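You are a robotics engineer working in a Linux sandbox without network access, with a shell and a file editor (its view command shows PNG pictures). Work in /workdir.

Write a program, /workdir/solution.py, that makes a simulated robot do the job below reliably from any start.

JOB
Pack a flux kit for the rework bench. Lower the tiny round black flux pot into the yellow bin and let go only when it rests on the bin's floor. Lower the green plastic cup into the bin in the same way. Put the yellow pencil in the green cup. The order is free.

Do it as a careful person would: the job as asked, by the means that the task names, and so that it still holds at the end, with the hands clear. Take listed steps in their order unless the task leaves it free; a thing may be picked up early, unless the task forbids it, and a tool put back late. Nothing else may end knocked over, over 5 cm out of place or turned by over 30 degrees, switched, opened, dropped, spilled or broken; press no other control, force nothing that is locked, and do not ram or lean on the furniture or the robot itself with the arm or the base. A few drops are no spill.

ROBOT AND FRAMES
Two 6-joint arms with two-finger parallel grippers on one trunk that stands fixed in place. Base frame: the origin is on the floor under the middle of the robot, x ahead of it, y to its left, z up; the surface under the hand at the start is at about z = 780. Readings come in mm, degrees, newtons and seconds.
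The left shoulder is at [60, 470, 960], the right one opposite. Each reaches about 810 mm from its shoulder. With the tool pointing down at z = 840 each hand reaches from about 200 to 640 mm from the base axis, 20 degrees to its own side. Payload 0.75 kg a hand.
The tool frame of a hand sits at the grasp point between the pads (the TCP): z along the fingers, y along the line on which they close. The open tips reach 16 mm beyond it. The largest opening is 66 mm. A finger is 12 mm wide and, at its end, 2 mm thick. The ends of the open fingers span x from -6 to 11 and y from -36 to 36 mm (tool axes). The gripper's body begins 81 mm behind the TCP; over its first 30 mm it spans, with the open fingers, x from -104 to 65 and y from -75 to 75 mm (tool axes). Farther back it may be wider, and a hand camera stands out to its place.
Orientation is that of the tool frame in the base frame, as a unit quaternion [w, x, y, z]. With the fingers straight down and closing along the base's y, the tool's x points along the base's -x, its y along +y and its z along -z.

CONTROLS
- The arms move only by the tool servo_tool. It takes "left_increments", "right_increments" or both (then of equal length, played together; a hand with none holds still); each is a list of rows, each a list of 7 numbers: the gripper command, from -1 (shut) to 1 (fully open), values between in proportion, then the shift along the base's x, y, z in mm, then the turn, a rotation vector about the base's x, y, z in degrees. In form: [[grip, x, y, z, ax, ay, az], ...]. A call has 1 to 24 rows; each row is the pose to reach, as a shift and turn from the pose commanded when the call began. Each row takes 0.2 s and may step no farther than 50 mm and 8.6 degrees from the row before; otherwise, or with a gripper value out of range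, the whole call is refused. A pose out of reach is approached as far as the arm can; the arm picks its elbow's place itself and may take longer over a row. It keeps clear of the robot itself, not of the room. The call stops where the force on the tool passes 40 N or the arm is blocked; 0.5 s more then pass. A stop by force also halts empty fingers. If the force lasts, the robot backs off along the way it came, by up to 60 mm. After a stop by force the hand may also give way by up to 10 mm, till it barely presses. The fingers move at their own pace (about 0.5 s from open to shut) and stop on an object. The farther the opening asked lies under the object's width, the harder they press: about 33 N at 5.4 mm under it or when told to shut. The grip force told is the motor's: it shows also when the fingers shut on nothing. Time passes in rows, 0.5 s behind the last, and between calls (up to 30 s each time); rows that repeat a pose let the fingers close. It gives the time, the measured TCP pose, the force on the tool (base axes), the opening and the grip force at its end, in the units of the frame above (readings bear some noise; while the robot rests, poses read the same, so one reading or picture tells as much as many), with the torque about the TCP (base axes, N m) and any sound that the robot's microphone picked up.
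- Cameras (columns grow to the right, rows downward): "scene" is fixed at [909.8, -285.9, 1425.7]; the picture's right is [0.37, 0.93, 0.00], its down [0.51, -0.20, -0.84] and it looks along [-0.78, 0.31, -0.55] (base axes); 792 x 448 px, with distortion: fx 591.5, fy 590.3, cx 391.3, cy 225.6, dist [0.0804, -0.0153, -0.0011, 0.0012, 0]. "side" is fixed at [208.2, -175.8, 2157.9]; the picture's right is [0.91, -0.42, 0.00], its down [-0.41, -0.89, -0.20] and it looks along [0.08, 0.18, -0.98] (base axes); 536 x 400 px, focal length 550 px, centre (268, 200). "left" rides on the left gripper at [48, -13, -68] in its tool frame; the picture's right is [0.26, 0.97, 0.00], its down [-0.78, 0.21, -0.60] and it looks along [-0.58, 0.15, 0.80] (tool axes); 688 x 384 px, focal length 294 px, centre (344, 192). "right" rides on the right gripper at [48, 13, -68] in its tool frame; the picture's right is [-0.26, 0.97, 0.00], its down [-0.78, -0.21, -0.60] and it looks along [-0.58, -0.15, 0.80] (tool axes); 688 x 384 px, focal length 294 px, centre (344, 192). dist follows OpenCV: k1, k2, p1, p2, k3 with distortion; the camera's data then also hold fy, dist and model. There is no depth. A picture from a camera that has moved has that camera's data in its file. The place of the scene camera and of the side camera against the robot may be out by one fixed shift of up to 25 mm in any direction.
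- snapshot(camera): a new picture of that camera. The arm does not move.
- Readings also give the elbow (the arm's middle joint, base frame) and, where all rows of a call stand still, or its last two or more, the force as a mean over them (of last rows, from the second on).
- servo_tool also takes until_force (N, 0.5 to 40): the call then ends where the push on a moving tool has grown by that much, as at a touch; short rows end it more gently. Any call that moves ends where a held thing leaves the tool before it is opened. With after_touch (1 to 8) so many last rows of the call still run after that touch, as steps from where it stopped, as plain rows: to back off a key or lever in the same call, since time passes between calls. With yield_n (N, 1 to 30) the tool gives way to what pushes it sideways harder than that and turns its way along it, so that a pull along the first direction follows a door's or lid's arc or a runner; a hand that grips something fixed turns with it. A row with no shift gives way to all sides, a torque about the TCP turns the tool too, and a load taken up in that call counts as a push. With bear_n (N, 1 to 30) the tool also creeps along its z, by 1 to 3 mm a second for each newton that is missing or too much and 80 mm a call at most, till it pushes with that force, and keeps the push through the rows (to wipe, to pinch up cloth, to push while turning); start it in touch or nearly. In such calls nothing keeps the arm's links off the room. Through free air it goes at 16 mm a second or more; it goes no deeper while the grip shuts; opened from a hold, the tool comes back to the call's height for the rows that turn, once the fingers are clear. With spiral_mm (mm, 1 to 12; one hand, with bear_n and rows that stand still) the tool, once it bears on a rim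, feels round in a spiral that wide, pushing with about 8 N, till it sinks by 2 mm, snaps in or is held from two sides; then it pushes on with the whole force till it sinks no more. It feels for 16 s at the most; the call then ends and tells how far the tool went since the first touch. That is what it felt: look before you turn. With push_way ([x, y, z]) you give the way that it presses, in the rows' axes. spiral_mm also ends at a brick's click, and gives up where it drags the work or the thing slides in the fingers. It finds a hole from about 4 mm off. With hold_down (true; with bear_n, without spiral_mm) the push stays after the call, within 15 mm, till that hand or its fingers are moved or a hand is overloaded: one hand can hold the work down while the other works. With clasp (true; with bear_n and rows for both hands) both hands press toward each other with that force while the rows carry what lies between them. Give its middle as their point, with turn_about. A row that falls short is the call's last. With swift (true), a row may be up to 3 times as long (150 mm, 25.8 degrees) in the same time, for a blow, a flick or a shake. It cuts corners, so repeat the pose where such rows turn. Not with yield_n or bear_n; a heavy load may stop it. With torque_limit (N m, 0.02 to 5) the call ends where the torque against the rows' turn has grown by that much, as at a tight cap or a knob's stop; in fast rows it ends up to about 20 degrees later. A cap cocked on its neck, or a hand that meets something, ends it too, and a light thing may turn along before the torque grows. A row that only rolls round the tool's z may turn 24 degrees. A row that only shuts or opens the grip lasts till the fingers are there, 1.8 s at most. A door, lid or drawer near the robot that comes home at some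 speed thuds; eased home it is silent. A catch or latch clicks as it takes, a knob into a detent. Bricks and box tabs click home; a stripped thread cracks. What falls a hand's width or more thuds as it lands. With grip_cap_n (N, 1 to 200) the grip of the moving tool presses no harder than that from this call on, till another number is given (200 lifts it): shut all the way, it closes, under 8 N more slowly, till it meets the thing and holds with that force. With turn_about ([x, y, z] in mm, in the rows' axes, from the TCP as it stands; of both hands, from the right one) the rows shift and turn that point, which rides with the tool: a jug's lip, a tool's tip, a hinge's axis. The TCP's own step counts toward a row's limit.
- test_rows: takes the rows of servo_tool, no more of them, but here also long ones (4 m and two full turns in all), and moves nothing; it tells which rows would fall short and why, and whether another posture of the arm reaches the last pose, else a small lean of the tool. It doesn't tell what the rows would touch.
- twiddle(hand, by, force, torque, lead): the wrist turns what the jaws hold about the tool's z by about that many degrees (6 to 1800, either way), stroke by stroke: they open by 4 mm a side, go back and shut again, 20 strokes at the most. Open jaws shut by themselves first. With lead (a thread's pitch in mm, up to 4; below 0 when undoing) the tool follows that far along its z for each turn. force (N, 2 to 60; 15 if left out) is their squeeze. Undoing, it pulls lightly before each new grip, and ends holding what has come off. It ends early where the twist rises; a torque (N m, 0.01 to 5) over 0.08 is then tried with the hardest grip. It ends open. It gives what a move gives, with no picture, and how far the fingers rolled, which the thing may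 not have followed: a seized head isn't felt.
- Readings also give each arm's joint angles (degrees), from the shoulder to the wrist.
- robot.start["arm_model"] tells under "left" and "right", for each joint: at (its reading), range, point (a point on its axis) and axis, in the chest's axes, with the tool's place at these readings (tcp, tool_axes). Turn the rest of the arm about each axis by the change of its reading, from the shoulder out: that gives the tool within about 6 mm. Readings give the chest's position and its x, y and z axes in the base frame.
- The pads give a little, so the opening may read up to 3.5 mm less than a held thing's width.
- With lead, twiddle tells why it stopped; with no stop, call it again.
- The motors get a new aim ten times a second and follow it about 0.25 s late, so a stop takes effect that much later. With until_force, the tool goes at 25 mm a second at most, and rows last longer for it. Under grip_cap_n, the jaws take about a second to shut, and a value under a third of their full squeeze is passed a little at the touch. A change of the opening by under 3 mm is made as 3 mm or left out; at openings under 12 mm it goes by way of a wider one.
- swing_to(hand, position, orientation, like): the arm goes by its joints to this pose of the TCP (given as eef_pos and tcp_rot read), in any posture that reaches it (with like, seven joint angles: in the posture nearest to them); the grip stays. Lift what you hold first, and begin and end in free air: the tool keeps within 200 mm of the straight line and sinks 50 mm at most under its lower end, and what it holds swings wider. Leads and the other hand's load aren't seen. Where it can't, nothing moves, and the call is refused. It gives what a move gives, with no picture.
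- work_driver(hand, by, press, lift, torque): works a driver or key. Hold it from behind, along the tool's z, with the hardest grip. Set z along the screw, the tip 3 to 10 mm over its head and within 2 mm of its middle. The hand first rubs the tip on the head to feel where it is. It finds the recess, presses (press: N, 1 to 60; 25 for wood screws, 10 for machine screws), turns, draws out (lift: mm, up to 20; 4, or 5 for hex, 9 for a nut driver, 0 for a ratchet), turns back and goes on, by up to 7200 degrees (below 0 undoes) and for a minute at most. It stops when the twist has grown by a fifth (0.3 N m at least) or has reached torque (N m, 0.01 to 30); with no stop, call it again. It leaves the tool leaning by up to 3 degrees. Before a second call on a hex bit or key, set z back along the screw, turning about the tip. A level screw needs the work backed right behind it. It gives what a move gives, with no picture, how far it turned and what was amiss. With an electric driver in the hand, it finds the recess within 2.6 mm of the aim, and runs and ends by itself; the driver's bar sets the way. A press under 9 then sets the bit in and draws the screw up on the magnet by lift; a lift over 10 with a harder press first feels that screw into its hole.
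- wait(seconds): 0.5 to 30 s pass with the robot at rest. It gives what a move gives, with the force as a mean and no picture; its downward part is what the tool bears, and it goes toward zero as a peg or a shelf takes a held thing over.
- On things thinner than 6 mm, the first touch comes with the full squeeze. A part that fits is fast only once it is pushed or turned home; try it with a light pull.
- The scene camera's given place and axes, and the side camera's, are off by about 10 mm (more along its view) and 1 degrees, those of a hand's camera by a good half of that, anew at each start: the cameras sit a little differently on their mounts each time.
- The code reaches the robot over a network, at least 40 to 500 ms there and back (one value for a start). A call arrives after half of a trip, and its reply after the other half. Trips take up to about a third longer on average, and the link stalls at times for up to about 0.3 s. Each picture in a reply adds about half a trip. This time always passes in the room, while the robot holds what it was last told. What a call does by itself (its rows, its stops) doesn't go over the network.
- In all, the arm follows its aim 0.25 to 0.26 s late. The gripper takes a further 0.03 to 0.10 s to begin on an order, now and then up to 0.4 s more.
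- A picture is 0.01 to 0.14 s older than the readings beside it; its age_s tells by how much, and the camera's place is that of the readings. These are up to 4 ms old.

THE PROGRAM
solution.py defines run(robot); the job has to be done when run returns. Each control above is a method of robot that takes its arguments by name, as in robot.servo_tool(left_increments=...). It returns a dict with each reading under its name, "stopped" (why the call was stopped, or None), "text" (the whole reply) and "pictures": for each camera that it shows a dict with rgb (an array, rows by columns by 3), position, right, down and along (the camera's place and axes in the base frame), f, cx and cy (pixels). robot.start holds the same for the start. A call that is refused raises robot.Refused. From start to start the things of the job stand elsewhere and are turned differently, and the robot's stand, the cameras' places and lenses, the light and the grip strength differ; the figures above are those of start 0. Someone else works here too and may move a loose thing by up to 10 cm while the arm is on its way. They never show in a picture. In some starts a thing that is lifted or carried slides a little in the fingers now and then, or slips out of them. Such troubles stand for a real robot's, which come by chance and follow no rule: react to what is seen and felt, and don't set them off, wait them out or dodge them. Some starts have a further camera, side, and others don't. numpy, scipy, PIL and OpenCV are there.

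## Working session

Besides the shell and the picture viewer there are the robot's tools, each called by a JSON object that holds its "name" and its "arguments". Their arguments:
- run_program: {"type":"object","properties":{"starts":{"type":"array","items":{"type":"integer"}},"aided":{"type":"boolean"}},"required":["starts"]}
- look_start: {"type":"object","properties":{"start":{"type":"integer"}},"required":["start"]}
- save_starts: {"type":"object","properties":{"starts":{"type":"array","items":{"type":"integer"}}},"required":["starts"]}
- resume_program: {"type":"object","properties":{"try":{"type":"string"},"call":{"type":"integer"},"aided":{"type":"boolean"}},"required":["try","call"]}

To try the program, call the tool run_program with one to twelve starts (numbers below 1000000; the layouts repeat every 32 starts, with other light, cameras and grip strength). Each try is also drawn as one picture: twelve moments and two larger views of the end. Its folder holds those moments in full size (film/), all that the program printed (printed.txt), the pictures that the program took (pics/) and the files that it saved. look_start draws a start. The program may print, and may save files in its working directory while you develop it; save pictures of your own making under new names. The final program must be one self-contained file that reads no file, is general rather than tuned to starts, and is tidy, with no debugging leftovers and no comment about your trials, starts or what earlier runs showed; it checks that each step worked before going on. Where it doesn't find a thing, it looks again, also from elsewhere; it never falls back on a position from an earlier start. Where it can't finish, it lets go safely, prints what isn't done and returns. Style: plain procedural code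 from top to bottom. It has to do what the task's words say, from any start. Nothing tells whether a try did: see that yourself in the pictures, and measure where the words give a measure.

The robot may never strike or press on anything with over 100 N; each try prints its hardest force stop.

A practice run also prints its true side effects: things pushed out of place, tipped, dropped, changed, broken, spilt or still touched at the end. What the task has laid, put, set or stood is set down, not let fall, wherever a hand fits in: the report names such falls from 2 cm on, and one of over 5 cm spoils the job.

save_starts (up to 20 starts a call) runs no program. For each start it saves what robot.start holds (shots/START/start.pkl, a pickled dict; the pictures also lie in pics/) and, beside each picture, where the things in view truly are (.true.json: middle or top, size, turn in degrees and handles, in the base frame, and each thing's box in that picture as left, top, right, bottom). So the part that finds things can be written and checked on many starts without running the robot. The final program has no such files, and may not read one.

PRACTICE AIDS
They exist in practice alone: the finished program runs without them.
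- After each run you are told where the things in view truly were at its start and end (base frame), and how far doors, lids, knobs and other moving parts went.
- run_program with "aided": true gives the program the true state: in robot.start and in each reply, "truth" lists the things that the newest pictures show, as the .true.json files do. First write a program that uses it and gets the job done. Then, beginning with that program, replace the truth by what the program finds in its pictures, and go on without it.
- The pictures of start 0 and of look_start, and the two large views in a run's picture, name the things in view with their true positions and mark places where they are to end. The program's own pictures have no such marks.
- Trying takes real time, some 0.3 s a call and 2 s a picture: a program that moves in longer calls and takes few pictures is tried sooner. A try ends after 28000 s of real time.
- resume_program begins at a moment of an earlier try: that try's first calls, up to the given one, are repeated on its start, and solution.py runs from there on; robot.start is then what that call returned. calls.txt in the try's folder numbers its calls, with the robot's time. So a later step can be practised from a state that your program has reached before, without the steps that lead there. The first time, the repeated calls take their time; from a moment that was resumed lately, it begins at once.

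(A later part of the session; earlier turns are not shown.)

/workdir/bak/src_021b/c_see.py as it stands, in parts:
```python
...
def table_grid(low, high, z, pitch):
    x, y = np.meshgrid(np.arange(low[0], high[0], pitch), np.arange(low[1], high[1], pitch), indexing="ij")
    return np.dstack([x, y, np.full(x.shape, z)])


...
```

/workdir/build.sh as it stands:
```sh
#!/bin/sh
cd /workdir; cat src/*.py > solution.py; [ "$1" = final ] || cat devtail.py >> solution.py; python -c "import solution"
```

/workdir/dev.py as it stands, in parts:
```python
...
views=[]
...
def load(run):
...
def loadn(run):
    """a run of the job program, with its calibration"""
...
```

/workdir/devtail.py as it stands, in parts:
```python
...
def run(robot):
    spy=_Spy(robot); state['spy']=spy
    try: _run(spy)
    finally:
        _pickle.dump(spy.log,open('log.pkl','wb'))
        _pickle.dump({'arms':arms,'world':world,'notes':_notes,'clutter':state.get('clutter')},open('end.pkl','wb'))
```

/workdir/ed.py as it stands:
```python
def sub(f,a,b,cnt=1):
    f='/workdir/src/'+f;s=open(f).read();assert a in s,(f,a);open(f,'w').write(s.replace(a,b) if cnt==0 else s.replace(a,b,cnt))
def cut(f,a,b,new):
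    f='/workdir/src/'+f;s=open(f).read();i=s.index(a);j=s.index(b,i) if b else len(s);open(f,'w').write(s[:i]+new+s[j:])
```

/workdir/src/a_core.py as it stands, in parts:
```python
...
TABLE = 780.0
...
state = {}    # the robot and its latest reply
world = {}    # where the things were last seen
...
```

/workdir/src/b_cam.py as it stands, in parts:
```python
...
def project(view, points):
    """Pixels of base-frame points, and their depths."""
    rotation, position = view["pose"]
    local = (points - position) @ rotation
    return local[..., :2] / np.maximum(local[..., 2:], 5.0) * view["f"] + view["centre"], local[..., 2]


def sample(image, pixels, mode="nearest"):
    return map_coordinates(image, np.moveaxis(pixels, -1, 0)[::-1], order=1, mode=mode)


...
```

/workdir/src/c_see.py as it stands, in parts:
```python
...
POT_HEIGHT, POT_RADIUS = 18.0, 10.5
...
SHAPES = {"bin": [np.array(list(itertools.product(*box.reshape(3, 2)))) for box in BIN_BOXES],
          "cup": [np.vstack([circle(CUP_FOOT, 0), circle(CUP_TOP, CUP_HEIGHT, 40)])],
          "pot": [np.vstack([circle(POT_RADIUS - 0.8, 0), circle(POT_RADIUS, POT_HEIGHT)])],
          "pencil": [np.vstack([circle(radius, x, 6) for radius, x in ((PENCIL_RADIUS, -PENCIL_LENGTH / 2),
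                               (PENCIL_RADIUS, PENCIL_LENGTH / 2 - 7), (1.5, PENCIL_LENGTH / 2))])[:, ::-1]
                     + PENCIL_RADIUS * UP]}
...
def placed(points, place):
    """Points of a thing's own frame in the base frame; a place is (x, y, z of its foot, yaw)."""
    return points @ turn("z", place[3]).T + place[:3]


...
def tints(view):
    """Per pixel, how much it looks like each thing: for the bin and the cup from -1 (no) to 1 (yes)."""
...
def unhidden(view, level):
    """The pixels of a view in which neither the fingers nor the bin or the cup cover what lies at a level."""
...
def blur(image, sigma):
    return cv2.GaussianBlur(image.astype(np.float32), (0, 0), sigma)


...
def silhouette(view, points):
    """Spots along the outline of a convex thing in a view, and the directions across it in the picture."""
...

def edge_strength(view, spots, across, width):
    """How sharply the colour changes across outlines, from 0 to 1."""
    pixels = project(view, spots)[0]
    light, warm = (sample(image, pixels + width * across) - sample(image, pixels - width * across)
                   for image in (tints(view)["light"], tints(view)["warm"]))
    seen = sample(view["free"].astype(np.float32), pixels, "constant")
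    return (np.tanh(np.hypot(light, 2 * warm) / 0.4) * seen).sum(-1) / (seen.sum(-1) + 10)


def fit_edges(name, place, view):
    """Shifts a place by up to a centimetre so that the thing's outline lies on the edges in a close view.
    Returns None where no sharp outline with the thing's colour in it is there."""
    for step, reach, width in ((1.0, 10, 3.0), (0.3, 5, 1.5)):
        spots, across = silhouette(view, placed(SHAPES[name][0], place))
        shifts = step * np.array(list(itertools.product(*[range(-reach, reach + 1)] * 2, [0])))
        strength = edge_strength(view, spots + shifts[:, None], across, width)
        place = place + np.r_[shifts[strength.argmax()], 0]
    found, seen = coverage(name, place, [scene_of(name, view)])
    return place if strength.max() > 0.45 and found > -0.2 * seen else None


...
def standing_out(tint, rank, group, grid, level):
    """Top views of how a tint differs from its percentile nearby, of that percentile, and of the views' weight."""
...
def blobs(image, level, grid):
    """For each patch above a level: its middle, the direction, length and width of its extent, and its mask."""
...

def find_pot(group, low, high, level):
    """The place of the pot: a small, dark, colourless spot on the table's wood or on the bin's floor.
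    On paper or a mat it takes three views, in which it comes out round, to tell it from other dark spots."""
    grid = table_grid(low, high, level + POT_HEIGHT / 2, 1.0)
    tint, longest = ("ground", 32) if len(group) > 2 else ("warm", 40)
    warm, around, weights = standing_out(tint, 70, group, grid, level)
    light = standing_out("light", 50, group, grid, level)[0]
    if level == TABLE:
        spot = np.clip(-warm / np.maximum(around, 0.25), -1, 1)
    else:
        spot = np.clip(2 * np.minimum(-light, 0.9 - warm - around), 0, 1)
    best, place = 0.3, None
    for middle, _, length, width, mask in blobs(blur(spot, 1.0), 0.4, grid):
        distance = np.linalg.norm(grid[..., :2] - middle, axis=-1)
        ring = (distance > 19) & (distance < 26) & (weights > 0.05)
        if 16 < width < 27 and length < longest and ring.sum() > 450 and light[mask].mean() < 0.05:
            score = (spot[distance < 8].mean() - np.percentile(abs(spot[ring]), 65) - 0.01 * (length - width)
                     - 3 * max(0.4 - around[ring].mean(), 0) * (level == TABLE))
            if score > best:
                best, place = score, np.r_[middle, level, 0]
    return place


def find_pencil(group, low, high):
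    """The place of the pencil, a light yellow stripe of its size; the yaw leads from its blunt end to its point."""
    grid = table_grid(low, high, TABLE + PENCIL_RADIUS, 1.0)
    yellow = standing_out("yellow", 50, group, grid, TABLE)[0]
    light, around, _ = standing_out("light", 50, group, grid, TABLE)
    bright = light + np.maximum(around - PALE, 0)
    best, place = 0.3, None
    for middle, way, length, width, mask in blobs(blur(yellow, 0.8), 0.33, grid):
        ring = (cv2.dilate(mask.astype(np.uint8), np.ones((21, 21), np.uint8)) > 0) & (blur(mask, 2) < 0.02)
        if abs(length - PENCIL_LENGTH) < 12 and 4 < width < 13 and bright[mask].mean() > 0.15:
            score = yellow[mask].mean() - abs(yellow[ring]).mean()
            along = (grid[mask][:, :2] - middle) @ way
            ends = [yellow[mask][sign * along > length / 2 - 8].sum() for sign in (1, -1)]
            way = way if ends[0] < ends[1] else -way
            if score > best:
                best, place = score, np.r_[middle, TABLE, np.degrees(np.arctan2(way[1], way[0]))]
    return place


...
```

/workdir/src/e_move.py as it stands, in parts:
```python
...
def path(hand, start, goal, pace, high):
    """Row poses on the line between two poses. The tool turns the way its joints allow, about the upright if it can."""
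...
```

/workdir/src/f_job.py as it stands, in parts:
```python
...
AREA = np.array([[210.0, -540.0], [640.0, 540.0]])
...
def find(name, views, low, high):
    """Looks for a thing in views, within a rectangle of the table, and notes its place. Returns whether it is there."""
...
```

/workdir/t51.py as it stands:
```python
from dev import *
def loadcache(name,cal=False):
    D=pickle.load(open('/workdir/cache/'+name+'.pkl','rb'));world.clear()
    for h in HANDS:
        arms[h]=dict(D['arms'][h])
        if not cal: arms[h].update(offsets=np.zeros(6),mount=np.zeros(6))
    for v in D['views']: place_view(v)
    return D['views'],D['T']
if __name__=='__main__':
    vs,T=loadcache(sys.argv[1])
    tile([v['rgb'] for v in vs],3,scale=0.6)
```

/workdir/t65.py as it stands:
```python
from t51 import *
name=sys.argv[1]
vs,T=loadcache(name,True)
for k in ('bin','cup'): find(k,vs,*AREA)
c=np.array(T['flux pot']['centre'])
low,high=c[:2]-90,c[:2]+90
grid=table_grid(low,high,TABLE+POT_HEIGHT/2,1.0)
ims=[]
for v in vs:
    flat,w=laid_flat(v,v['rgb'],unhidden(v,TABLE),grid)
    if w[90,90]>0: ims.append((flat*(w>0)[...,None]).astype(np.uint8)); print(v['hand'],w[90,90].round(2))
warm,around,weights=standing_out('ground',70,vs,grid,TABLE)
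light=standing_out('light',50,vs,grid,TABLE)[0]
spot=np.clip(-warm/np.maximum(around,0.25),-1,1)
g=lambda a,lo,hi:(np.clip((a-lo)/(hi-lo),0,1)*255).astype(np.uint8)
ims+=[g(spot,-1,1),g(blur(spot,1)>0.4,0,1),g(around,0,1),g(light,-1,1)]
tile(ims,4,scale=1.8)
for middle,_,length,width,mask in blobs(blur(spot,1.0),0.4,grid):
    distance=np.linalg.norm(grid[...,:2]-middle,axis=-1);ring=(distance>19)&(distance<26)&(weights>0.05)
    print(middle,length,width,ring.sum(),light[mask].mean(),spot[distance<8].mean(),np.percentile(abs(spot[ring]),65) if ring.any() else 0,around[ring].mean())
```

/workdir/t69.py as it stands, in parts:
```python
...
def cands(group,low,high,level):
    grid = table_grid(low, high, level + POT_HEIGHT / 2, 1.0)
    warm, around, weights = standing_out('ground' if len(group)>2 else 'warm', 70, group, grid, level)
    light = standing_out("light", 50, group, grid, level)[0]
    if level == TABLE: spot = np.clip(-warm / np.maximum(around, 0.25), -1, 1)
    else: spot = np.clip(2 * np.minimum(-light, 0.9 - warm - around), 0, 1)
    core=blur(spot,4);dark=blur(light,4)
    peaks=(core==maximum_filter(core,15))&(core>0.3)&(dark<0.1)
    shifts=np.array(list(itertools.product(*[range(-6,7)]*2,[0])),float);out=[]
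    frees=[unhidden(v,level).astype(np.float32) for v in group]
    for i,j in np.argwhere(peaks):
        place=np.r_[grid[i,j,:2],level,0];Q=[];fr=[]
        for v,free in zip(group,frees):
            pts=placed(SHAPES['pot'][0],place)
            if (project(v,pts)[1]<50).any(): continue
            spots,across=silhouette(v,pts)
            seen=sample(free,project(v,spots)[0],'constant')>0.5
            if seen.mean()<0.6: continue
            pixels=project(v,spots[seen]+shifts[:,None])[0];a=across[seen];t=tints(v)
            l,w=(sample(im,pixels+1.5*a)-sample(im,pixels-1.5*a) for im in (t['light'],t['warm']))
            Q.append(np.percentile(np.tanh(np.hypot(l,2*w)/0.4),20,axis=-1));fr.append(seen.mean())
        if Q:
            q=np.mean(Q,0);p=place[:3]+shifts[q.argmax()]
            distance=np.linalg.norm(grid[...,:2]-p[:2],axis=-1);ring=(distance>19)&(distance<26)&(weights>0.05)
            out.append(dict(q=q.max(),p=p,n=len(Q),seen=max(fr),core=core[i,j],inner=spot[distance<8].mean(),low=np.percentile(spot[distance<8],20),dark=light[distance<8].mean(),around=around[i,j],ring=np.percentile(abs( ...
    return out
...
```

```bash
cd /workdir && sed -i 's/^            out.append(dict(q=q.max()/            if (distance<8).any(): out.append(dict(q=q.max()/' t69.py && time python t69.py && cat > t70.py <<'EOF'
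import pickle,numpy as np
R=pickle.load(open('potc.pkl','rb'))
tr=[];fa=[]
for r in R:
    c=np.array(r['T']['centre']) if r['T'] else None
    for x in r['C']:
        x['r']=r
        x['true']=c is not None and np.linalg.norm(x['p'][:2]-c[:2])<14 and (x['level']>781)==(c[2]>791)
        (tr if x['true'] else fa).append(x)
f=lambda x:f"{x['r']['run']} {x['r']['c0']} {x['r']['name']} nv{x['r']['nv']} L{x['level']:.0f} {x['p'][:2].astype(int)} "+' '.join(f"{k}{x[k]:.2f}" for k in('q','seen','core','inner','low','dark','around','ring'))
print('pot finds:',sum(r['name']=='pot' for r in R),'cpu max',max(r['cpu'] for r in R))
for r in R:
    if r['name']=='pot' and not any(x['true'] and x['q']>0.6 for x in r['C']): print('weak',r['run'],r['c0'],r['nv'],r['r'],r['T'] and r['T']['centre'],[f(x) for x in r['C'] if x['true']])
for L in (780,784):
  for k in('q','core','inner','low','dark','around','ring'):
    print(L,k,np.percentile([x[k] for x in tr if x['level']==L and x['r']['name']=='pot'],[0,2,10,50,90,98,100]).round(2))
print(len(tr),len(fa))
for x in sorted(fa,key=lambda x:-x['q'])[:45]: print(f(x),x['r']['T'] and np.array(x['r']['T']['centre']).astype(int))
EOF
python t70.py
```

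```text
1529
pot finds: 117 cpu max 0.4486865129999984
weak 021_start64 62 1 True [332.0, -262.0, 789.0] []
weak 021_start64 80 1 True [332.0, -262.0, 789.0] []
weak 021_start64 140 1 True [386.0, -68.0, 793.0] []
weak 021_start69 62 1 True [456.0, -379.0, 789.0] []
weak 021_start69 78 1 False [452.0, -315.0, 789.0] []
weak 021_start69 82 2 True [452.0, -315.0, 789.0] []
weak 023_start101 62 1 True [456.0, -379.0, 789.0] []
weak 023_start69 62 1 True [456.0, -379.0, 789.0] []
weak 023_start69 78 1 False [495.0, -289.0, 789.0] []
weak 023_start69 82 2 True [495.0, -289.0, 789.0] []
weak 023_start69 142 1 True [388.0, -133.0, 793.0] []
780 q [0.69 0.71 0.76 0.83 0.87 0.9  0.91]
780 core [0.61 0.63 0.69 0.75 0.86 0.92 0.96]
780 inner [0.63 0.65 0.71 0.79 0.9  0.95 1.  ]
780 low [0.62 0.64 0.7  0.78 0.89 0.94 1.  ]
780 dark [-0.52 -0.49 -0.37 -0.21 -0.09 -0.03  0.14]
780 around [0.49 0.54 0.57 0.65 0.73 0.75 0.77]
780 ring [0.04 0.05 0.06 0.08 0.12 0.15 0.16]
784 q [0.89 0.89 0.91 0.95 0.98 0.98 0.99]
784 core [0.92 0.92 0.93 0.95 0.96 0.97 0.97]
784 inner [0.94 0.95 0.96 1.   1.   1.   1.  ]
784 low [0.85 0.88 0.93 1.   1.   1.   1.  ]
784 dark [-1.09 -1.05 -1.02 -0.81 -0.69 -0.67 -0.65]
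784 around [0.63 0.67 0.72 0.9  1.   1.06 1.11]
784 ring [0.   0.   0.   0.   0.   0.02 0.04]
388 10749
023_start101 28 survey nv1 L780 [ 445 -388] q0.98 seen0.69 core0.73 inner0.65 low0.43 dark-0.65 around0.65 ring0.13 [ 456 -379  789]
023_start69 142 pot nv1 L784 [ 377 -143] q0.97 seen1.00 core0.95 inner1.00 low1.00 dark-0.82 around1.00 ring0.00 [ 388 -133  793]
021_start64 140 pot nv1 L784 [362 -45] q0.96 seen1.00 core0.96 inner1.00 low1.00 dark-0.85 around0.91 ring0.00 [386 -68 793]
023_start69 25 survey nv1 L780 [ 444 -389] q0.96 seen0.78 core0.72 inner0.62 low0.54 dark-0.72 around0.73 ring0.09 [ 456 -379  789]
023_start101 25 survey nv1 L780 [ 444 -387] q0.95 seen0.91 core0.84 inner0.81 low0.74 dark-0.71 around0.66 ring0.11 [ 456 -379  789]
021_start64 421 cup nv1 L784 [363 -40] q0.95 seen1.00 core0.95 inner0.98 low0.98 dark-0.63 around0.83 ring0.00 [387 -63 793]
023_start101 16 survey nv1 L780 [612 -85] q0.95 seen0.78 core0.90 inner0.66 low0.00 dark-0.13 around0.21 ring0.96 [ 456 -379  789]
021_start69 28 survey nv1 L780 [ 444 -388] q0.95 seen1.00 core0.77 inner0.76 low0.71 dark-0.75 around0.68 ring0.11 [ 456 -379  789]
021_start69 25 survey nv1 L780 [ 444 -387] q0.95 seen0.78 core0.74 inner0.73 low0.64 dark-0.76 around0.73 ring0.09 [ 456 -379  789]
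023_start69 28 survey nv1 L780 [ 443 -389] q0.95 seen1.00 core0.77 inner0.75 low0.70 dark-0.76 around0.67 ring0.11 [ 456 -379  789]
023_start69 278 cup nv1 L784 [ 378 -143] q0.94 seen1.00 core0.91 inner0.93 low0.82 dark-0.61 around0.91 ring0.00 [ 388 -133  793]
021_start64 413 cup nv1 L784 [363 -41] q0.93 seen1.00 core0.96 inner0.98 low0.97 dark-0.61 around0.79 ring0.00 [387 -63 793]
021_start64 19 survey nv1 L780 [ 320 -243] q0.93 seen1.00 core0.86 inner0.83 low0.78 dark-0.40 around0.63 ring0.11 [ 332 -262  789]
023_start69 275 cup nv1 L784 [ 378 -143] q0.93 seen1.00 core0.91 inner0.94 low0.84 dark-0.65 around0.96 ring0.00 [ 388 -133  793]
022_start76 56 survey nv1 L780 [595 320] q0.93 seen0.62 core1.00 inner1.00 low1.00 dark-0.39 around0.77 ring0.56 [ 320 -328  789]
023_start69 281 cup nv1 L784 [ 378 -143] q0.92 seen0.98 core0.90 inner0.92 low0.77 dark-0.60 around0.89 ring0.00 [ 388 -133  793]
023_start69 82 pot nv2 L780 [ 482 -299] q0.91 seen1.00 core0.72 inner0.72 low0.74 dark-0.20 around0.69 ring0.04 [ 495 -289  789]
021_start69 56 survey nv1 L780 [605 146] q0.91 seen1.00 core0.95 inner0.98 low1.00 dark-0.25 around0.52 ring1.00 [ 456 -379  789]
021_start64 44 survey nv1 L780 [ 561 -188] q0.91 seen1.00 core0.96 inner0.55 low-0.06 dark-0.14 around0.09 ring0.79 [ 332 -262  789]
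021_start64 44 survey nv1 L780 [ 567 -109] q0.90 seen1.00 core0.98 inner0.95 low1.00 dark-0.25 around0.09 ring1.00 [ 332 -262  789]
020_start47 56 survey nv1 L780 [581 312] q0.90 seen0.72 core0.89 inner0.78 low0.00 dark-0.43 around0.82 ring0.09 [ 454 -287  789]
021_start74 16 survey nv1 L780 [606 170] q0.89 seen1.00 core0.99 inner1.00 low1.00 dark-0.36 around0.07 ring0.47 [ 254 -275  789]
023_start102 22 survey nv1 L780 [ 619 -118] q0.89 seen1.00 core0.75 inner0.77 low0.56 dark-1.04 around0.23 ring0.27 [ 313 -256  789]
021_start64 10 survey nv1 L780 [ 320 -243] q0.89 seen1.00 core0.84 inner0.82 low0.85 dark-0.29 around0.64 ring0.14 [ 332 -262  789]
021_start64 28 survey nv1 L780 [ 320 -243] q0.88 seen1.00 core0.83 inner0.80 low0.83 dark-0.27 around0.58 ring0.15 [ 332 -262  789]
021_start64 56 survey nv1 L780 [587 210] q0.88 seen1.00 core0.94 inner0.57 low-0.03 dark-0.08 around0.09 ring1.00 [ 332 -262  789]
022_start75 56 survey nv1 L780 [608 156] q0.88 seen1.00 core1.00 inner0.99 low1.00 dark-0.16 around0.37 ring1.00 [ 244 -286  789]
021_start64 56 survey nv1 L780 [596 263] q0.88 seen1.00 core0.86 inner0.71 low0.31 dark-0.16 around0.11 ring1.00 [ 332 -262  789]
021_start70 35 survey nv1 L780 [611 432] q0.88 seen1.00 core0.84 inner0.59 low0.04 dark-0.49 around0.11 ring0.45 [ 313 -256  789]
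021_start74 56 survey nv1 L780 [620 254] q0.87 seen1.00 core0.97 inner0.69 low0.42 dark-0.12 around0.10 ring1.00 [ 254 -275  789]
020_start42 56 survey nv1 L780 [614 167] q0.87 seen1.00 core0.93 inner0.88 low0.67 dark-0.37 around0.19 ring1.00 [ 254 -275  789]
023_start102 44 survey nv1 L780 [599 111] q0.87 seen0.72 core0.92 inner0.83 low0.70 dark-0.22 around0.37 ring0.82 [ 313 -256  789]
021_start64 56 survey nv1 L780 [594 291] q0.87 seen1.00 core0.86 inner0.33 low-0.80 dark-0.30 around0.11 ring1.00 [ 332 -262  789]
023_start102 56 survey nv1 L780 [609 166] q0.87 seen1.00 core0.93 inner0.87 low0.88 dark-0.19 around0.12 ring1.00 [ 313 -256  789]
020_start42 56 survey nv1 L780 [617 254] q0.86 seen1.00 core0.89 inner0.38 low-0.67 dark-0.19 around0.17 ring1.00 [ 254 -275  789]
023_start102 28 survey nv1 L780 [ 612 -229] q0.86 seen1.00 core0.88 inner0.71 low0.61 dark-0.14 around0.12 ring1.00 [ 313 -256  789]
023_start101 28 survey nv1 L780 [ 600 -224] q0.86 seen1.00 core0.89 inner0.52 low-0.00 dark-0.32 around0.22 ring0.88 [ 456 -379  789]
023_start101 56 survey nv1 L780 [612 247] q0.86 seen1.00 core0.96 inner0.56 low-0.07 dark-0.13 around0.23 ring1.00 [ 456 -379  789]
021_start64 44 survey nv1 L780 [570 -89] q0.86 seen0.81 core0.91 inner0.93 low0.88 dark-0.17 around0.09 ring1.00 [ 332 -262  789]
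020_start49 16 survey nv1 L780 [617 -29] q0.86 seen1.00 core0.97 inner0.97 low0.98 dark-0.36 around0.27 ring1.00 [ 457 -254  789]
023_start102 44 survey nv1 L780 [ 617 -109] q0.86 seen1.00 core0.97 inner0.99 low1.00 dark-0.19 around0.14 ring0.85 [ 313 -256  789]
020_start49 16 survey nv1 L780 [615 -57] q0.86 seen0.72 core0.84 inner0.68 low0.00 dark-0.33 around0.27 ring1.00 [ 457 -254  789]
020_start42 56 survey nv1 L780 [618 152] q0.86 seen1.00 core0.97 inner0.99 low1.00 dark-0.21 around0.53 ring1.00 [ 254 -275  789]
022_start81 16 survey nv1 L780 [614 -53] q0.86 seen1.00 core0.87 inner0.79 low0.64 dark-0.35 around0.17 ring0.96 [ 457 -254  789]
021_start69 44 survey nv1 L780 [ 605 -112] q0.86 seen1.00 core0.97 inner0.81 low0.40 dark-0.27 around0.12 ring1.00 [ 456 -379  789]
real	2m34.077s
user	4m48.466s
sys	0m9.928s
```

```bash
cd /workdir && cat > t70.py <<'EOF'
import pickle,numpy as np
R=pickle.load(open('potc.pkl','rb'))
tr=[];fa=[]
for r in R:
    c=np.array(r['T']['centre']) if r['T'] else None
    for x in r['C']:
        x['r']=r;x['s']=x['low']-x['ring']-3*max(0.4-x['around'],0)*(x['level']<781)
        x['true']=c is not None and np.linalg.norm(x['p'][:2]-c[:2])<(20 if r['run']!='021_start64' else 40) and (x['level']>781)==(c[2]>791)
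        (tr if x['true'] else fa).append(x)
f=lambda x:f"{x['r']['run']} {x['r']['c0']} {x['r']['name']} nv{x['r']['nv']} L{x['level']:.0f} {x['p'][:2].astype(int)} "+' '.join(f"{k}{x[k]:.2f}" for k in('s','q','seen','core','inner','low','dark','around','ring'))
for r in R:
    if r['name']=='pot' and not any(x['true'] and x['q']>0.6 and x['s']>0.4 for x in r['C']): print('weak',r['run'],r['c0'],r['nv'],r['r'],r['T'] and r['T']['centre'],[f(x) for x in r['C'] if x['true']])
for L in (780,784):
  for k in('s','q'):
    print(L,k,np.percentile([x[k] for x in tr if x['level']==L and x['r']['name']=='pot'],[0,2,10,50,90,98,100]).round(2),np.percentile([x[k] for x in tr if x['level']==L],[0,2,10,50,90,98,100]).round(2))
F=[x for x in fa if x['s']>0.25 and x['q']>0.5];print(len(F),len([x for x in fa if x['s']>0.3]))
for x in sorted(F,key=lambda x:-x['q'])[:45]: print(f(x),x['r']['T'] and np.array(x['r']['T']['centre']).astype(int))
EOF
python t70.py
```

```text
weak 021_start69 78 1 False [452.0, -315.0, 789.0] []
weak 023_start69 78 1 False [495.0, -289.0, 789.0] []
780 s [0.5  0.55 0.61 0.69 0.79 0.82 0.91] [-0.12 -0.07  0.47  0.66  0.77  0.82  0.92]
780 q [0.69 0.71 0.77 0.83 0.87 0.91 0.91] [0.19 0.72 0.79 0.87 0.95 0.97 0.98]
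784 s [0.85 0.88 0.93 1.   1.   1.   1.  ] [-0.04  0.    0.52  0.97  1.    1.    1.  ]
784 q [0.89 0.89 0.91 0.96 0.98 0.98 0.99] [0.76 0.82 0.85 0.94 0.98 0.98 0.99]
34 698
022_start76 56 survey nv1 L780 [595 320] s0.44 q0.93 seen0.62 core1.00 inner1.00 low1.00 dark-0.39 around0.77 ring0.56 [ 320 -328  789]
023_start101 16 survey nv1 L780 [619 119] s0.76 q0.79 seen1.00 core0.99 inner0.94 low0.97 dark0.06 around0.76 ring0.22 [ 456 -379  789]
023_start102 56 survey nv1 L780 [620 105] s0.33 q0.77 seen1.00 core1.00 inner0.99 low1.00 dark-0.08 around0.47 ring0.67 [ 313 -256  789]
023_start69 16 survey nv1 L780 [616 119] s0.30 q0.76 seen1.00 core0.98 inner0.85 low0.60 dark0.21 around0.83 ring0.31 [ 456 -379  789]
023_start97 290 cup nv1 L780 [236 -37] s0.46 q0.74 seen1.00 core0.74 inner0.74 low0.73 dark-0.02 around0.63 ring0.27 [ 399 -104  793]
020_start49 35 survey nv1 L780 [525 499] s0.32 q0.72 seen1.00 core1.00 inner0.99 low1.00 dark-0.22 around0.73 ring0.68 [ 457 -254  789]
023_start97 293 cup nv1 L780 [236 -37] s0.45 q0.67 seen0.90 core0.74 inner0.74 low0.73 dark-0.03 around0.64 ring0.28 [ 399 -104  793]
023_start97 287 cup nv1 L780 [239 -34] s0.37 q0.67 seen0.97 core0.74 inner0.74 low0.72 dark-0.05 around0.63 ring0.34 [ 399 -104  793]
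023_start107 16 survey nv1 L780 [621 -16] s0.38 q0.66 seen0.97 core0.96 inner0.95 low1.00 dark-0.90 around0.27 ring0.25 [ 244 -286  789]
022_start81 35 survey nv1 L780 [524 498] s0.43 q0.65 seen1.00 core1.00 inner1.00 low1.00 dark-0.16 around0.71 ring0.57 [ 457 -254  789]
020_start48 275 cup nv1 L780 [272 -91] s0.30 q0.63 seen1.00 core0.67 inner0.65 low0.62 dark-0.07 around0.53 ring0.32 [457 -11 793]
020_start44 130 pencil nv1 L780 [277 207] s0.50 q0.63 seen1.00 core0.79 inner0.78 low0.76 dark-0.23 around0.51 ring0.25 [ 381 -171  793]
023_start107 56 survey nv1 L780 [616 149] s0.44 q0.62 seen1.00 core0.99 inner0.96 low0.97 dark0.04 around0.66 ring0.53 [ 244 -286  789]
020_start50 35 survey nv1 L780 [624 316] s0.83 q0.61 seen1.00 core1.00 inner1.00 low1.00 dark-0.33 around0.80 ring0.17 [ 508 -249  789]
022_start96 35 survey nv1 L780 [525 500] s0.43 q0.61 seen1.00 core1.00 inner1.00 low1.00 dark-0.11 around0.80 ring0.57 [ 332 -262  789]
021_start74 56 survey nv1 L780 [630  93] s0.55 q0.60 seen1.00 core0.97 inner1.00 low1.00 dark-0.05 around0.49 ring0.45 [ 254 -275  789]
021_start64 56 survey nv1 L780 [595 102] s0.54 q0.60 seen1.00 core0.93 inner0.97 low0.98 dark-0.13 around0.44 ring0.45 [ 332 -262  789]
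023_start100 35 survey nv1 L780 [629 369] s0.85 q0.58 seen1.00 core1.00 inner1.00 low1.00 dark-0.33 around0.77 ring0.15 [ 361 -214  789]
023_start100 35 survey nv1 L780 [629 369] s0.85 q0.58 seen1.00 core1.00 inner1.00 low1.00 dark-0.33 around0.77 ring0.15 [ 361 -214  789]
022_start83 35 survey nv1 L780 [574 447] s0.31 q0.57 seen1.00 core1.00 inner1.00 low1.00 dark-0.10 around0.76 ring0.69 [ 418 -333  789]
022_start100 35 survey nv1 L780 [630 369] s0.86 q0.57 seen1.00 core1.00 inner1.00 low1.00 dark-0.32 around0.77 ring0.14 [ 361 -214  789]
022_start100 35 survey nv1 L780 [630 369] s0.86 q0.57 seen1.00 core1.00 inner1.00 low1.00 dark-0.32 around0.77 ring0.14 [ 361 -214  789]
022_start78 28 survey nv1 L780 [ 616 -321] s0.60 q0.57 seen0.60 core0.58 inner0.65 low0.70 dark0.00 around0.97 ring0.09 [ 458 -173  789]
023_start102 241 cup nv1 L780 [213 104] s0.31 q0.56 seen1.00 core0.71 inner0.72 low0.70 dark-0.01 around0.56 ring0.39 [ 400 -104  793]
025_start26 56 survey nv1 L780 [622  93] s0.53 q0.55 seen1.00 core0.91 inner0.94 low0.89 dark-0.13 around0.49 ring0.36 [ 372 -380  789]
020_start49 128 pencil nv1 L780 [215 253] s0.56 q0.55 seen0.69 core0.73 inner0.73 low0.72 dark-0.35 around0.61 ring0.16 [336 -68 793]
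023_start101 56 survey nv1 L780 [622  85] s0.38 q0.53 seen1.00 core0.80 inner0.82 low0.75 dark-0.08 around0.53 ring0.37 [ 456 -379  789]
020_start44 35 survey nv1 L780 [584 451] s0.30 q0.53 seen1.00 core1.00 inner1.00 low1.00 dark-0.14 around0.67 ring0.70 [ 320 -328  789]
025_start20 28 survey nv1 L780 [ 617 -273] s0.44 q0.52 seen1.00 core0.56 inner0.65 low0.56 dark-0.25 around0.95 ring0.12 [ 488 -291  789]
023_start105 35 survey nv1 L780 [571 318] s0.54 q0.52 seen1.00 core1.00 inner1.00 low1.00 dark-0.29 around0.44 ring0.46 [ 336 -320  789]
023_start100 28 survey nv1 L780 [ 620 -281] s0.32 q0.52 seen1.00 core0.68 inner0.68 low0.47 dark-0.21 around0.79 ring0.15 [ 361 -214  789]
020_start51 35 survey nv1 L780 [573 448] s0.25 q0.51 seen1.00 core1.00 inner1.00 low1.00 dark-0.27 around0.83 ring0.75 [ 418 -333  789]
022_start100 28 survey nv1 L780 [ 619 -281] s0.44 q0.51 seen1.00 core0.68 inner0.73 low0.57 dark-0.22 around0.80 ring0.13 [ 361 -214  789]
020_start49 56 survey nv1 L780 [613 143] s0.66 q0.50 seen1.00 core0.95 inner0.99 low1.00 dark-0.29 around0.68 ring0.34 [ 457 -254  789]
```

```bash
cd /workdir && cat > /tmp/p.py <<'EOF'
from ed import *
f='src/c_see.py'
cut(f,'def edge_strength(','def fit_edges(','''def edge_contrast(view, spots, across, width):
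    """How sharply the colour changes across outlines at each of their spots, from 0 to 1."""
    pixels = project(view, spots)[0]
    light, warm = (sample(image, pixels + width * across) - sample(image, pixels - width * across)
                   for image in (tints(view)["light"], tints(view)["warm"]))
    return np.tanh(np.hypot(light, 2 * warm) / 0.4)


def edge_strength(view, spots, across, width):
    """The mean contrast of outlines, as far as they are in sight."""
    seen = sample(view["free"].astype(np.float32), project(view, spots)[0], "constant")
    return (edge_contrast(view, spots, across, width) * seen).sum(-1) / (seen.sum(-1) + 10)


def level_shifts(reach):
    return np.array(list(itertools.product(*[range(-reach, reach + 1)] * 2, [0])))


''')
sub(f,'''        shifts = step * np.array(list(itertools.product(*[range(-reach, reach + 1)] * 2, [0])))
''','''        shifts = step * level_shifts(reach)
''')
cut(f,'def find_pot(','def find_pencil(','''def has_pot_outline(place, group):
    """Whether the pot's outline, at or near a place, lies on edges nearly all round in the views that show it."""
    dullest = []
    for view in group:
        spots, across = silhouette(view, placed(SHAPES["pot"][0], place))
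        seen = sample(unhidden(view, place[2]).astype(np.float32), project(view, spots)[0], "constant") > 0.5
        if seen.mean() > 0.6:
            contrast = edge_contrast(view, spots[seen] + level_shifts(6)[:, None], across[seen], 1.5)
            dullest.append(np.percentile(contrast, 20, axis=1))
    state['debug']=(state.get('debug') or [])+[(place.round(),round(np.mean(dullest, 0).max(),2) if dullest else 0)]
    return bool(dullest) and np.mean(dullest, 0).max() > 0.55


def find_pot(group, low, high, level):
    """The place of the pot: a small, dark, colourless spot on the table or on the bin's floor, with the pot's outline.
    Spots are also tried with their thin parts taken off, as the edge of a mat or a lead may run into them."""
    grid = table_grid(low, high, level + POT_HEIGHT / 2, 1.0)
    warm, around, weights = standing_out("ground", 70, group, grid, level)
    light = standing_out("light", 50, group, grid, level)[0]
    if level == TABLE:
        spot = np.clip(-warm / np.maximum(around, 0.25), -1, 1)
    else:
        spot = np.clip(2 * np.minimum(-light, 0.9 - warm - around), 0, 1)
    best, place = 0.3, None
    for thin in (1, 13):
        disc = cv2.getStructuringElement(cv2.MORPH_ELLIPSE, (thin, thin))
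        for middle, _, length, width, mask in blobs(cv2.morphologyEx(blur(spot, 1.0), cv2.MORPH_OPEN, disc), 0.4, grid):
            distance = np.linalg.norm(grid[..., :2] - middle, axis=-1)
            ring = (distance > 19) & (distance < 26) & (weights > 0.05)
            if 16 < width < 27 and length < 40 and ring.sum() > 450 and light[mask].mean() < 0.05:
                score = (spot[distance < 8].mean() - np.percentile(abs(spot[ring]), 65) - 0.01 * (length - width)
                         - 3 * max(0.4 - around[ring].mean(), 0) * (level == TABLE))
                if score > best and has_pot_outline(np.r_[middle, level, 0], group):
                    best, place = score, np.r_[middle, level, 0]
    state['score']=best
    return place


''')
EOF
cat ed.py; python /tmp/p.py; cat > t71.py <<'EOF'
# find('pot') over all recorded small groups of views and single survey views
from dev import *
from multiprocessing import Pool
def one(run,c0,name,vs,low,high,old):
    w=dict(world);state['debug']=None
    T=[v['truth']['flux pot'] for v in vs if 'flux pot' in v['truth']]
    ok=find('pot',vs,low,high);p=world.get('pot');world.clear();world.update(w)
    c=np.array(T[-1]['centre']) if T else None
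    good=ok and c is not None and np.linalg.norm(p[:2]-c[:2])<(20 if 'start64' not in run else 40)
    return dict(run=run.split('/')[-1],c0=c0,name=name,nv=len(vs),old=old,ok=ok,good=good,p=p,c=c,dbg=state['debug'],score=state['score'])
def job(run):
    L,E=loadn(run);out=[];N=E['notes']
    for n in N:
        if n['f']!='find' or len(n['a'][1])>3: continue
        vs=[views[int(a[4:])] for a in n['a'][1]]
        world.clear();world.update({k:v.copy() for k,v in n['world'].items()})
        out.append(one(run,n['c0'],n['a'][0],vs,*n['a'][2:4],n['r']))
    n=[n for n in N if n['f']=='get_bearings'][0];world.clear();world.update(n['world'])
    for k,v in enumerate(views[:18]):
        R,p=v['pose'];ray=R@[0,-0.2,1];c=np.clip((p+ray*(TABLE-p[2])/ray[2])[:2],*AREA)
        out.append(one(run,v['call'],'survey',[v],c-140,c+140,None))
    world.pop('pot',None)
    out.append(one(run,0,'pot',views[:18],*AREA,'pot' in n['world']))
    return out
if __name__=='__main__':
    runs=[r for r in sorted(glob.glob('/workdir/runs/'+sys.argv[1]))]
    with Pool(2) as p: R=sum(p.map(job,runs,1),[])
    pickle.dump(R,open('potd.pkl','wb'));print(len(R),sum(r['good'] for r in R))
    for r in R:
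        if (r['ok'] and not r['good']) or (r['name']=='pot' and (not r['good'] or not r['old'])): print(r['run'],r['c0'],r['name'],r['nv'],r['old'],r['ok'],r['good'],r['c'],round(r['score'],2),r['dbg'])
EOF
time python t71.py '02[01235]_*'
```

```text
def sub(f,a,b,cnt=1):
    f='/workdir/src/'+f;s=open(f).read();assert a in s,(f,a);open(f,'w').write(s.replace(a,b) if cnt==0 else s.replace(a,b,cnt))
def cut(f,a,b,new):
    f='/workdir/src/'+f;s=open(f).read();i=s.index(a);j=s.index(b,i) if b else len(s);open(f,'w').write(s[:i]+new+s[j:])Traceback (most recent call last):
  File "/tmp/p.py", line 3, in <module>
    cut(f,'def edge_strength(','def fit_edges(','''def edge_contrast(view, spots, across, width):
    ~~~^^^^^^^^^^^^^^^^^^^^^^^^^^^^^^^^^^^^^^^^^^^^^^^^^^^^^^^^^^^^^^^^^^^^^^^^^^^^^^^^^^^^^^^^^^
        """How sharply the colour changes across outlines at each of their spots, from 0 to 1."""
        ^^^^^^^^^^^^^^^^^^^^^^^^^^^^^^^^^^^^^^^^^^^^^^^^^^^^^^^^^^^^^^^^^^^^^^^^^^^^^^^^^^^^^^^^^
    ...<15 lines>...
    
    
    ''')
    ^^^^
  File "/workdir/ed.py", line 4, in cut
    f='/workdir/src/'+f;s=open(f).read();i=s.index(a);j=s.index(b,i) if b else len(s);open(f,'w').write(s[:i]+new+s[j:])
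                          ~~~~^^^
FileNotFoundError: [Errno 2] No such file or directory: '/workdir/src/src/c_see.py'
multiprocessing.pool.RemoteTraceback: 
"""
Traceback (most recent call last):
  File "/workdir/t71.py", line 17, in job
    out.append(one(run,n['c0'],n['a'][0],vs,*n['a'][2:4],n['r']))
               ~~~^^^^^^^^^^^^^^^^^^^^^^^^^^^^^^^^^^^^^^^^^^^^^^
  File "/workdir/t71.py", line 10, in one
    return dict(run=run.split('/')[-1],c0=c0,name=name,nv=len(vs),old=old,ok=ok,good=good,p=p,c=c,dbg=state['debug'],score=state['score'])
                                                                                                                           ~~~~~^^^^^^^^^
KeyError: 'score'
"""

The above exception was the direct cause of the following exception:

Traceback (most recent call last):
  File "/workdir/t71.py", line 27, in <module>
    with Pool(2) as p: R=sum(p.map(job,runs,1),[])
                             ~~~~~^^^^^^^^^^^^
KeyError: 'score'

real	0m27.997s
user	0m39.066s
sys	0m11.260s
```

```bash
cd /workdir && sed -i "s#f='src/c_see.py'#f='c_see.py'#" /tmp/p.py && PYTHONPATH=. python /tmp/p.py && time python t71.py '02[01235]_*'
```

```text
1581 407
020_start40 86 pot 1 True False False [ 480. -256.  789.] 0.3 None
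020_start43 44 survey 1 None True False [ 244. -286.  789.] 0.36 [(array([610., -99., 780.,   0.]), np.float32(0.71))]
020_start43 56 survey 1 None True False [ 244. -286.  789.] 0.57 [(array([596., 178., 780.,   0.]), np.float32(0.75))]
020_start49 35 survey 1 None True False [ 457. -254.  789.] 0.52 [(array([602., 320., 780.,   0.]), np.float32(0.73))]
020_start49 44 survey 1 None True False [ 457. -254.  789.] 0.49 [(array([608., -53., 780.,   0.]), np.float32(0.77))]
020_start49 56 survey 1 None True False [ 457. -254.  789.] 0.76 [(array([595., 256., 780.,   0.]), np.float32(0.62)), (array([593., 278., 780.,   0.]), np.float32(0.54)), (array([596., 219., 780.,   0.]), np.float32(0.76))]
021_start69 78 pot 1 False False False [ 452. -315.  789.] 0.3 None
021_start70 28 survey 1 None True False [ 313. -256.  789.] 0.65 [(array([ 600., -260.,  780.,    0.]), np.float32(0.84))]
021_start70 44 survey 1 None True False [ 313. -256.  789.] 0.34 [(array([619., -89., 780.,   0.]), np.float32(0.73)), (array([628.,  37., 780.,   0.]), np.float32(0.36))]
021_start70 50 survey 1 None True False [ 313. -256.  789.] 0.66 [(array([600., 118., 780.,   0.]), np.float32(0.73)), (array([595., 184., 780.,   0.]), np.float32(0.71))]
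021_start71 87 pot 1 True False False [ 514. -331.  789.] 0.3 None
021_start74 50 survey 1 None True False [ 254. -275.  789.] 0.64 [(array([606., 157., 780.,   0.]), np.float32(0.76)), (array([602., 229., 780.,   0.]), np.float32(0.86))]
021_start82 62 pot 1 True False False [ 508. -249.  789.] 0.3 None
022_start75 28 survey 1 None True False [ 244. -286.  789.] 0.4 [(array([ 584., -212.,  780.,    0.]), np.float32(0.49)), (array([ 587., -183.,  780.,    0.]), np.float32(0.59))]
022_start75 44 survey 1 None True False [ 244. -286.  789.] 0.46 [(array([ 611., -100.,  780.,    0.]), np.float32(0.69)), (array([616., -48., 780.,   0.]), np.float32(0.78)), (array([619.,  26., 780.,   0.]), np.float32(0.3))]
022_start75 56 survey 1 None True False [ 244. -286.  789.] 0.37 [(array([596., 178., 780.,   0.]), np.float32(0.73))]
022_start81 16 survey 1 None True False [ 457. -254.  789.] 0.75 [(array([612., -53., 780.,   0.]), np.float32(0.85)), (array([612.,  -1., 780.,   0.]), np.float32(0.68))]
022_start81 35 survey 1 None True False [ 457. -254.  789.] 0.5 [(array([599., 308., 780.,   0.]), np.float32(0.67))]
022_start81 44 survey 1 None True False [ 457. -254.  789.] 0.49 [(array([614.,   6., 780.,   0.]), np.float32(0.61))]
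022_start81 56 survey 1 None True False [ 457. -254.  789.] 0.51 [(array([594., 254., 780.,   0.]), np.float32(0.56))]
022_start96 35 survey 1 None True False [ 332. -262.  789.] 0.37 [(array([608., 322., 780.,   0.]), np.float32(0.71))]
022_start96 56 survey 1 None True False [ 332. -262.  789.] 0.71 [(array([597., 258., 780.,   0.]), np.float32(0.69)), (array([599., 222., 780.,   0.]), np.float32(0.74))]
023_start101 50 survey 1 None True False [ 456. -379.  789.] 0.63 [(array([595., 163., 780.,   0.]), np.float32(0.67))]
023_start102 50 survey 1 None True False [ 313. -256.  789.] 0.52 [(array([596., 162., 780.,   0.]), np.float32(0.75))]
023_start106 16 survey 1 None True False [ 254. -275.  789.] 0.32 [(array([629.,   7., 780.,   0.]), np.float32(0.5)), (array([630., 123., 780.,   0.]), np.float32(0.78))]
023_start106 50 survey 1 None True False [ 254. -275.  789.] 0.5 [(array([603., 159., 780.,   0.]), np.float32(0.64))]
023_start107 28 survey 1 None True False [ 244. -286.  789.] 0.76 [(array([ 585., -215.,  780.,    0.]), np.float32(0.57)), (array([ 586., -132.,  780.,    0.]), np.float32(0.63))]
023_start69 78 pot 1 False False False [ 495. -289.  789.] 0.3 None
025_start23 0 pot 18 False True True [ 564. -353.  789.] 0.58 [(array([ 573., -346.,  780.,    0.]), np.float32(0.84)), (array([ 625., -433.,  780.,    0.]), np.float32(0.36))]
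025_start26 28 survey 1 None True False [ 372. -380.  789.] 0.75 [(array([ 589., -221.,  780.,    0.]), np.float32(0.73))]
025_start26 50 survey 1 None True False [ 372. -380.  789.] 0.68 [(array([595., 169., 780.,   0.]), np.float32(0.59))]
025_start26 56 survey 1 None True False [ 372. -380.  789.] 0.38 [(array([590., 227., 780.,   0.]), np.float32(0.57))]
025_start55 0 pot 18 False True True [ 564. -353.  789.] 0.62 [(array([ 575., -345.,  780.,    0.]), np.float32(0.89)), (array([ 629., -382.,  780.,    0.]), np.float32(0.51))]
real	5m52.382s
user	10m51.256s
sys	0m29.109s
```

```bash
cd /workdir && cat > /tmp/p.py <<'EOF'
from ed import *
f='c_see.py'
sub(f,'''    """The place of the pot: a small, dark, colourless spot on the table or on the bin's floor, with the pot's outline.
    Spots are also tried with their thin parts taken off, as the edge of a mat or a lead may run into them."""
''','''    """The place of the pot: a small, dark, colourless spot of its outline on the table's wood or on the bin's floor.
    On paper or a mat it takes three views, in which it comes out round, to tell it from other dark spots.
    Spots are also tried with their thin parts taken off, as the edge of a mat or a lead may run into them."""
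''')
sub(f,'''    warm, around, weights = standing_out("ground", 70, group, grid, level)
''','''    tint, longest = ("ground", 32) if len(group) > 2 else ("warm", 40)
    warm, around, weights = standing_out(tint, 70, group, grid, level)
''')
sub(f,'length < 40 and','length < longest and')
EOF
PYTHONPATH=. python /tmp/p.py && time python t71.py '02[01235]_*'
```

```text
1581 418
021_start69 78 pot 1 False False False [ 452. -315.  789.] 0.3 None
023_start69 78 pot 1 False False False [ 495. -289.  789.] 0.3 None
025_start23 0 pot 18 False True True [ 564. -353.  789.] 0.58 [(array([ 573., -346.,  780.,    0.]), np.float32(0.84))]
025_start55 0 pot 18 False True True [ 564. -353.  789.] 0.62 [(array([ 575., -345.,  780.,    0.]), np.float32(0.89))]
real	5m20.998s
user	9m54.941s
sys	0m28.384s
```

```bash
cd /workdir && python t65.py 021_start82
```

```text
right 0.75
right 0.33
right 0.5
right 0.4
right 0.27
[ 511.16 -249.28] 21.464449581280622 16.96624892545091 989 -0.32693681903007105 0.43814360015177944 0.06940633215775895 0.733647077194565
```

View /workdir/v/a.png

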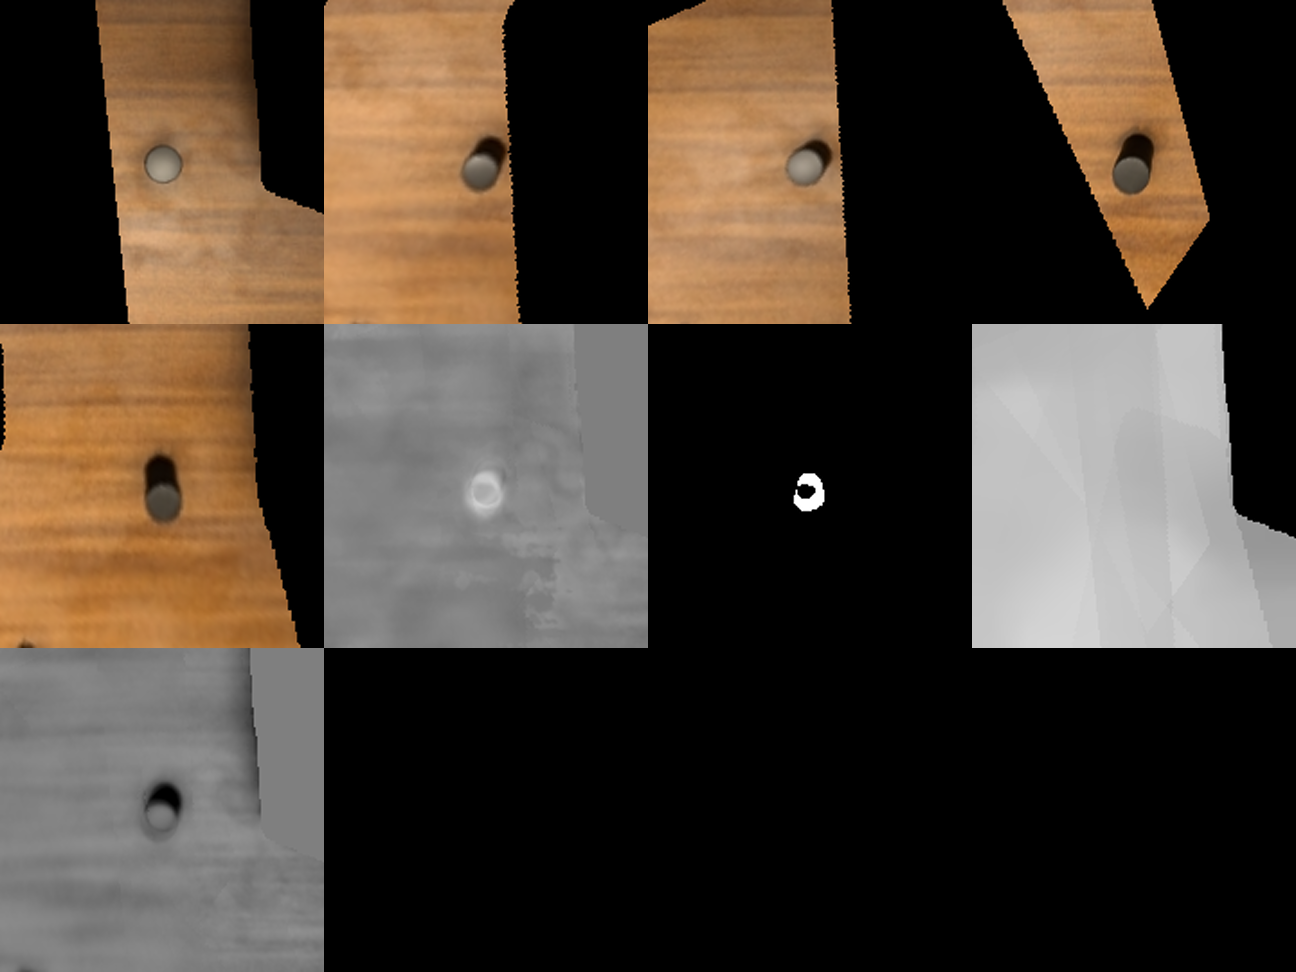

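```bash
cd /workdir && cat > /tmp/p.py <<'EOF'
from ed import *
f='c_see.py'
cut(f,'def find_pot(','def find_pencil(','''def dark_spots(tint, longest, group, grid, level):
    """Scores and places of dark, colourless spots of the pot's size.
    They are also tried with their thin parts taken off, as the edge of a mat or a lead may run into them."""
    warm, around, weights = standing_out(tint, 70, group, grid, level)
    light = standing_out("light", 50, group, grid, level)[0]
    if level == TABLE:
        spot = np.clip(-warm / np.maximum(around, 0.25), -1, 1)
    else:
        spot = np.clip(2 * np.minimum(-light, 0.9 - warm - around), 0, 1)
    for thin in (1, 13):
        disc = cv2.getStructuringElement(cv2.MORPH_ELLIPSE, (thin, thin))
        for middle, _, length, width, mask in blobs(cv2.morphologyEx(blur(spot, 1.0), cv2.MORPH_OPEN, disc), 0.4, grid):
            distance = np.linalg.norm(grid[..., :2] - middle, axis=-1)
            ring = (distance > 19) & (distance < 26) & (weights > 0.05)
            if 16 < width < 27 and length < longest and ring.sum() > 450 and light[mask].mean() < 0.05:
                yield (spot[distance < 8].mean() - np.percentile(abs(spot[ring]), 65) - 0.01 * (length - width)
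                       - 3 * max(0.4 - around[ring].mean(), 0) * (level == TABLE)), np.r_[middle, level, 0]


def find_pot(group, low, high, level):
    """The place of the pot: a dark spot with its outline, on the table's wood or on the bin's floor.
    On paper or a mat it takes three views, in which it comes out round, to tell it from other dark spots."""
    grid = table_grid(low, high, level + POT_HEIGHT / 2, 1.0)
    spots = list(dark_spots("warm", 40, group, grid, level))
    if len(group) > 2:
        spots += dark_spots("ground", 32, group, grid, level)
    spots.sort(key=lambda spot: -spot[0])
    state['score']=spots[0][0] if spots else 0
    return next((place for score, place in spots if score > 0.3 and has_pot_outline(place, group)), None)


''')
EOF
PYTHONPATH=. python /tmp/p.py && cat > t72.py <<'EOF'
# all accepted pot candidates over cached surveys
from t51 import *
import os
from multiprocessing import Pool
def job(f):
    name=os.path.basename(f)[:-4];vs,T=loadcache(name,True)
    for k,key in (('bin','parts bin'),('cup','plastic cup')):
        if key in T: world[k]=np.r_[T[key]['centre'][:2],TABLE,T[key]['yaw']]
    c=np.array(T['flux pot']['centre'][:2]);s=name.ljust(13)
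    grid=table_grid(*AREA,TABLE+9,1.0)
    for tint,l in (('warm',40),('ground',32)):
        best=0;F=[]
        for score,p in dark_spots(tint,l,vs,grid,TABLE):
            if score<0.3: continue
            state['debug']=None;ok=has_pot_outline(p,vs);q=state['debug'][0][1]
            if np.linalg.norm(p[:2]-c)<25: best=max(best,score*ok)
            elif q>0.42: F.append(f'F{score:.2f} q{q:.2f}{p[:2].astype(int).tolist()}')
        s+=f' | {best:.2f} '+' '.join(F)
    return s
with Pool(2) as p:
    for s in p.imap(job,sorted(glob.glob('cache/*.pkl'))): print(s)
EOF
time python t72.py > /tmp/t72.txt; awk '/F/ || $3<0.5 || $NF<0.5' /tmp/t72.txt
```

```text
011_start1    | 0.67  | 0.47 
020_start48   | 0.68  | 0.66 F0.63 q0.44[580, -339]
021_start65   | 0.60  | 0.45 
021_start82   | 0.61  | 0.32 
022_start83   | 0.78  | 0.78 F0.70 q0.43[567, -446]
025_start23   | 0.00  | 0.58 
025_start55   | 0.00  | 0.61 
real	6m41.336s
user	12m22.909s
sys	0m45.815s
```

```bash
cd /workdir && sed -i "/state\['debug'\]/d; /state\['score'\]/d" src/c_see.py && grep -n "debug\|'score'" src/*.py; ./build.sh
```

```text
(no output)
```

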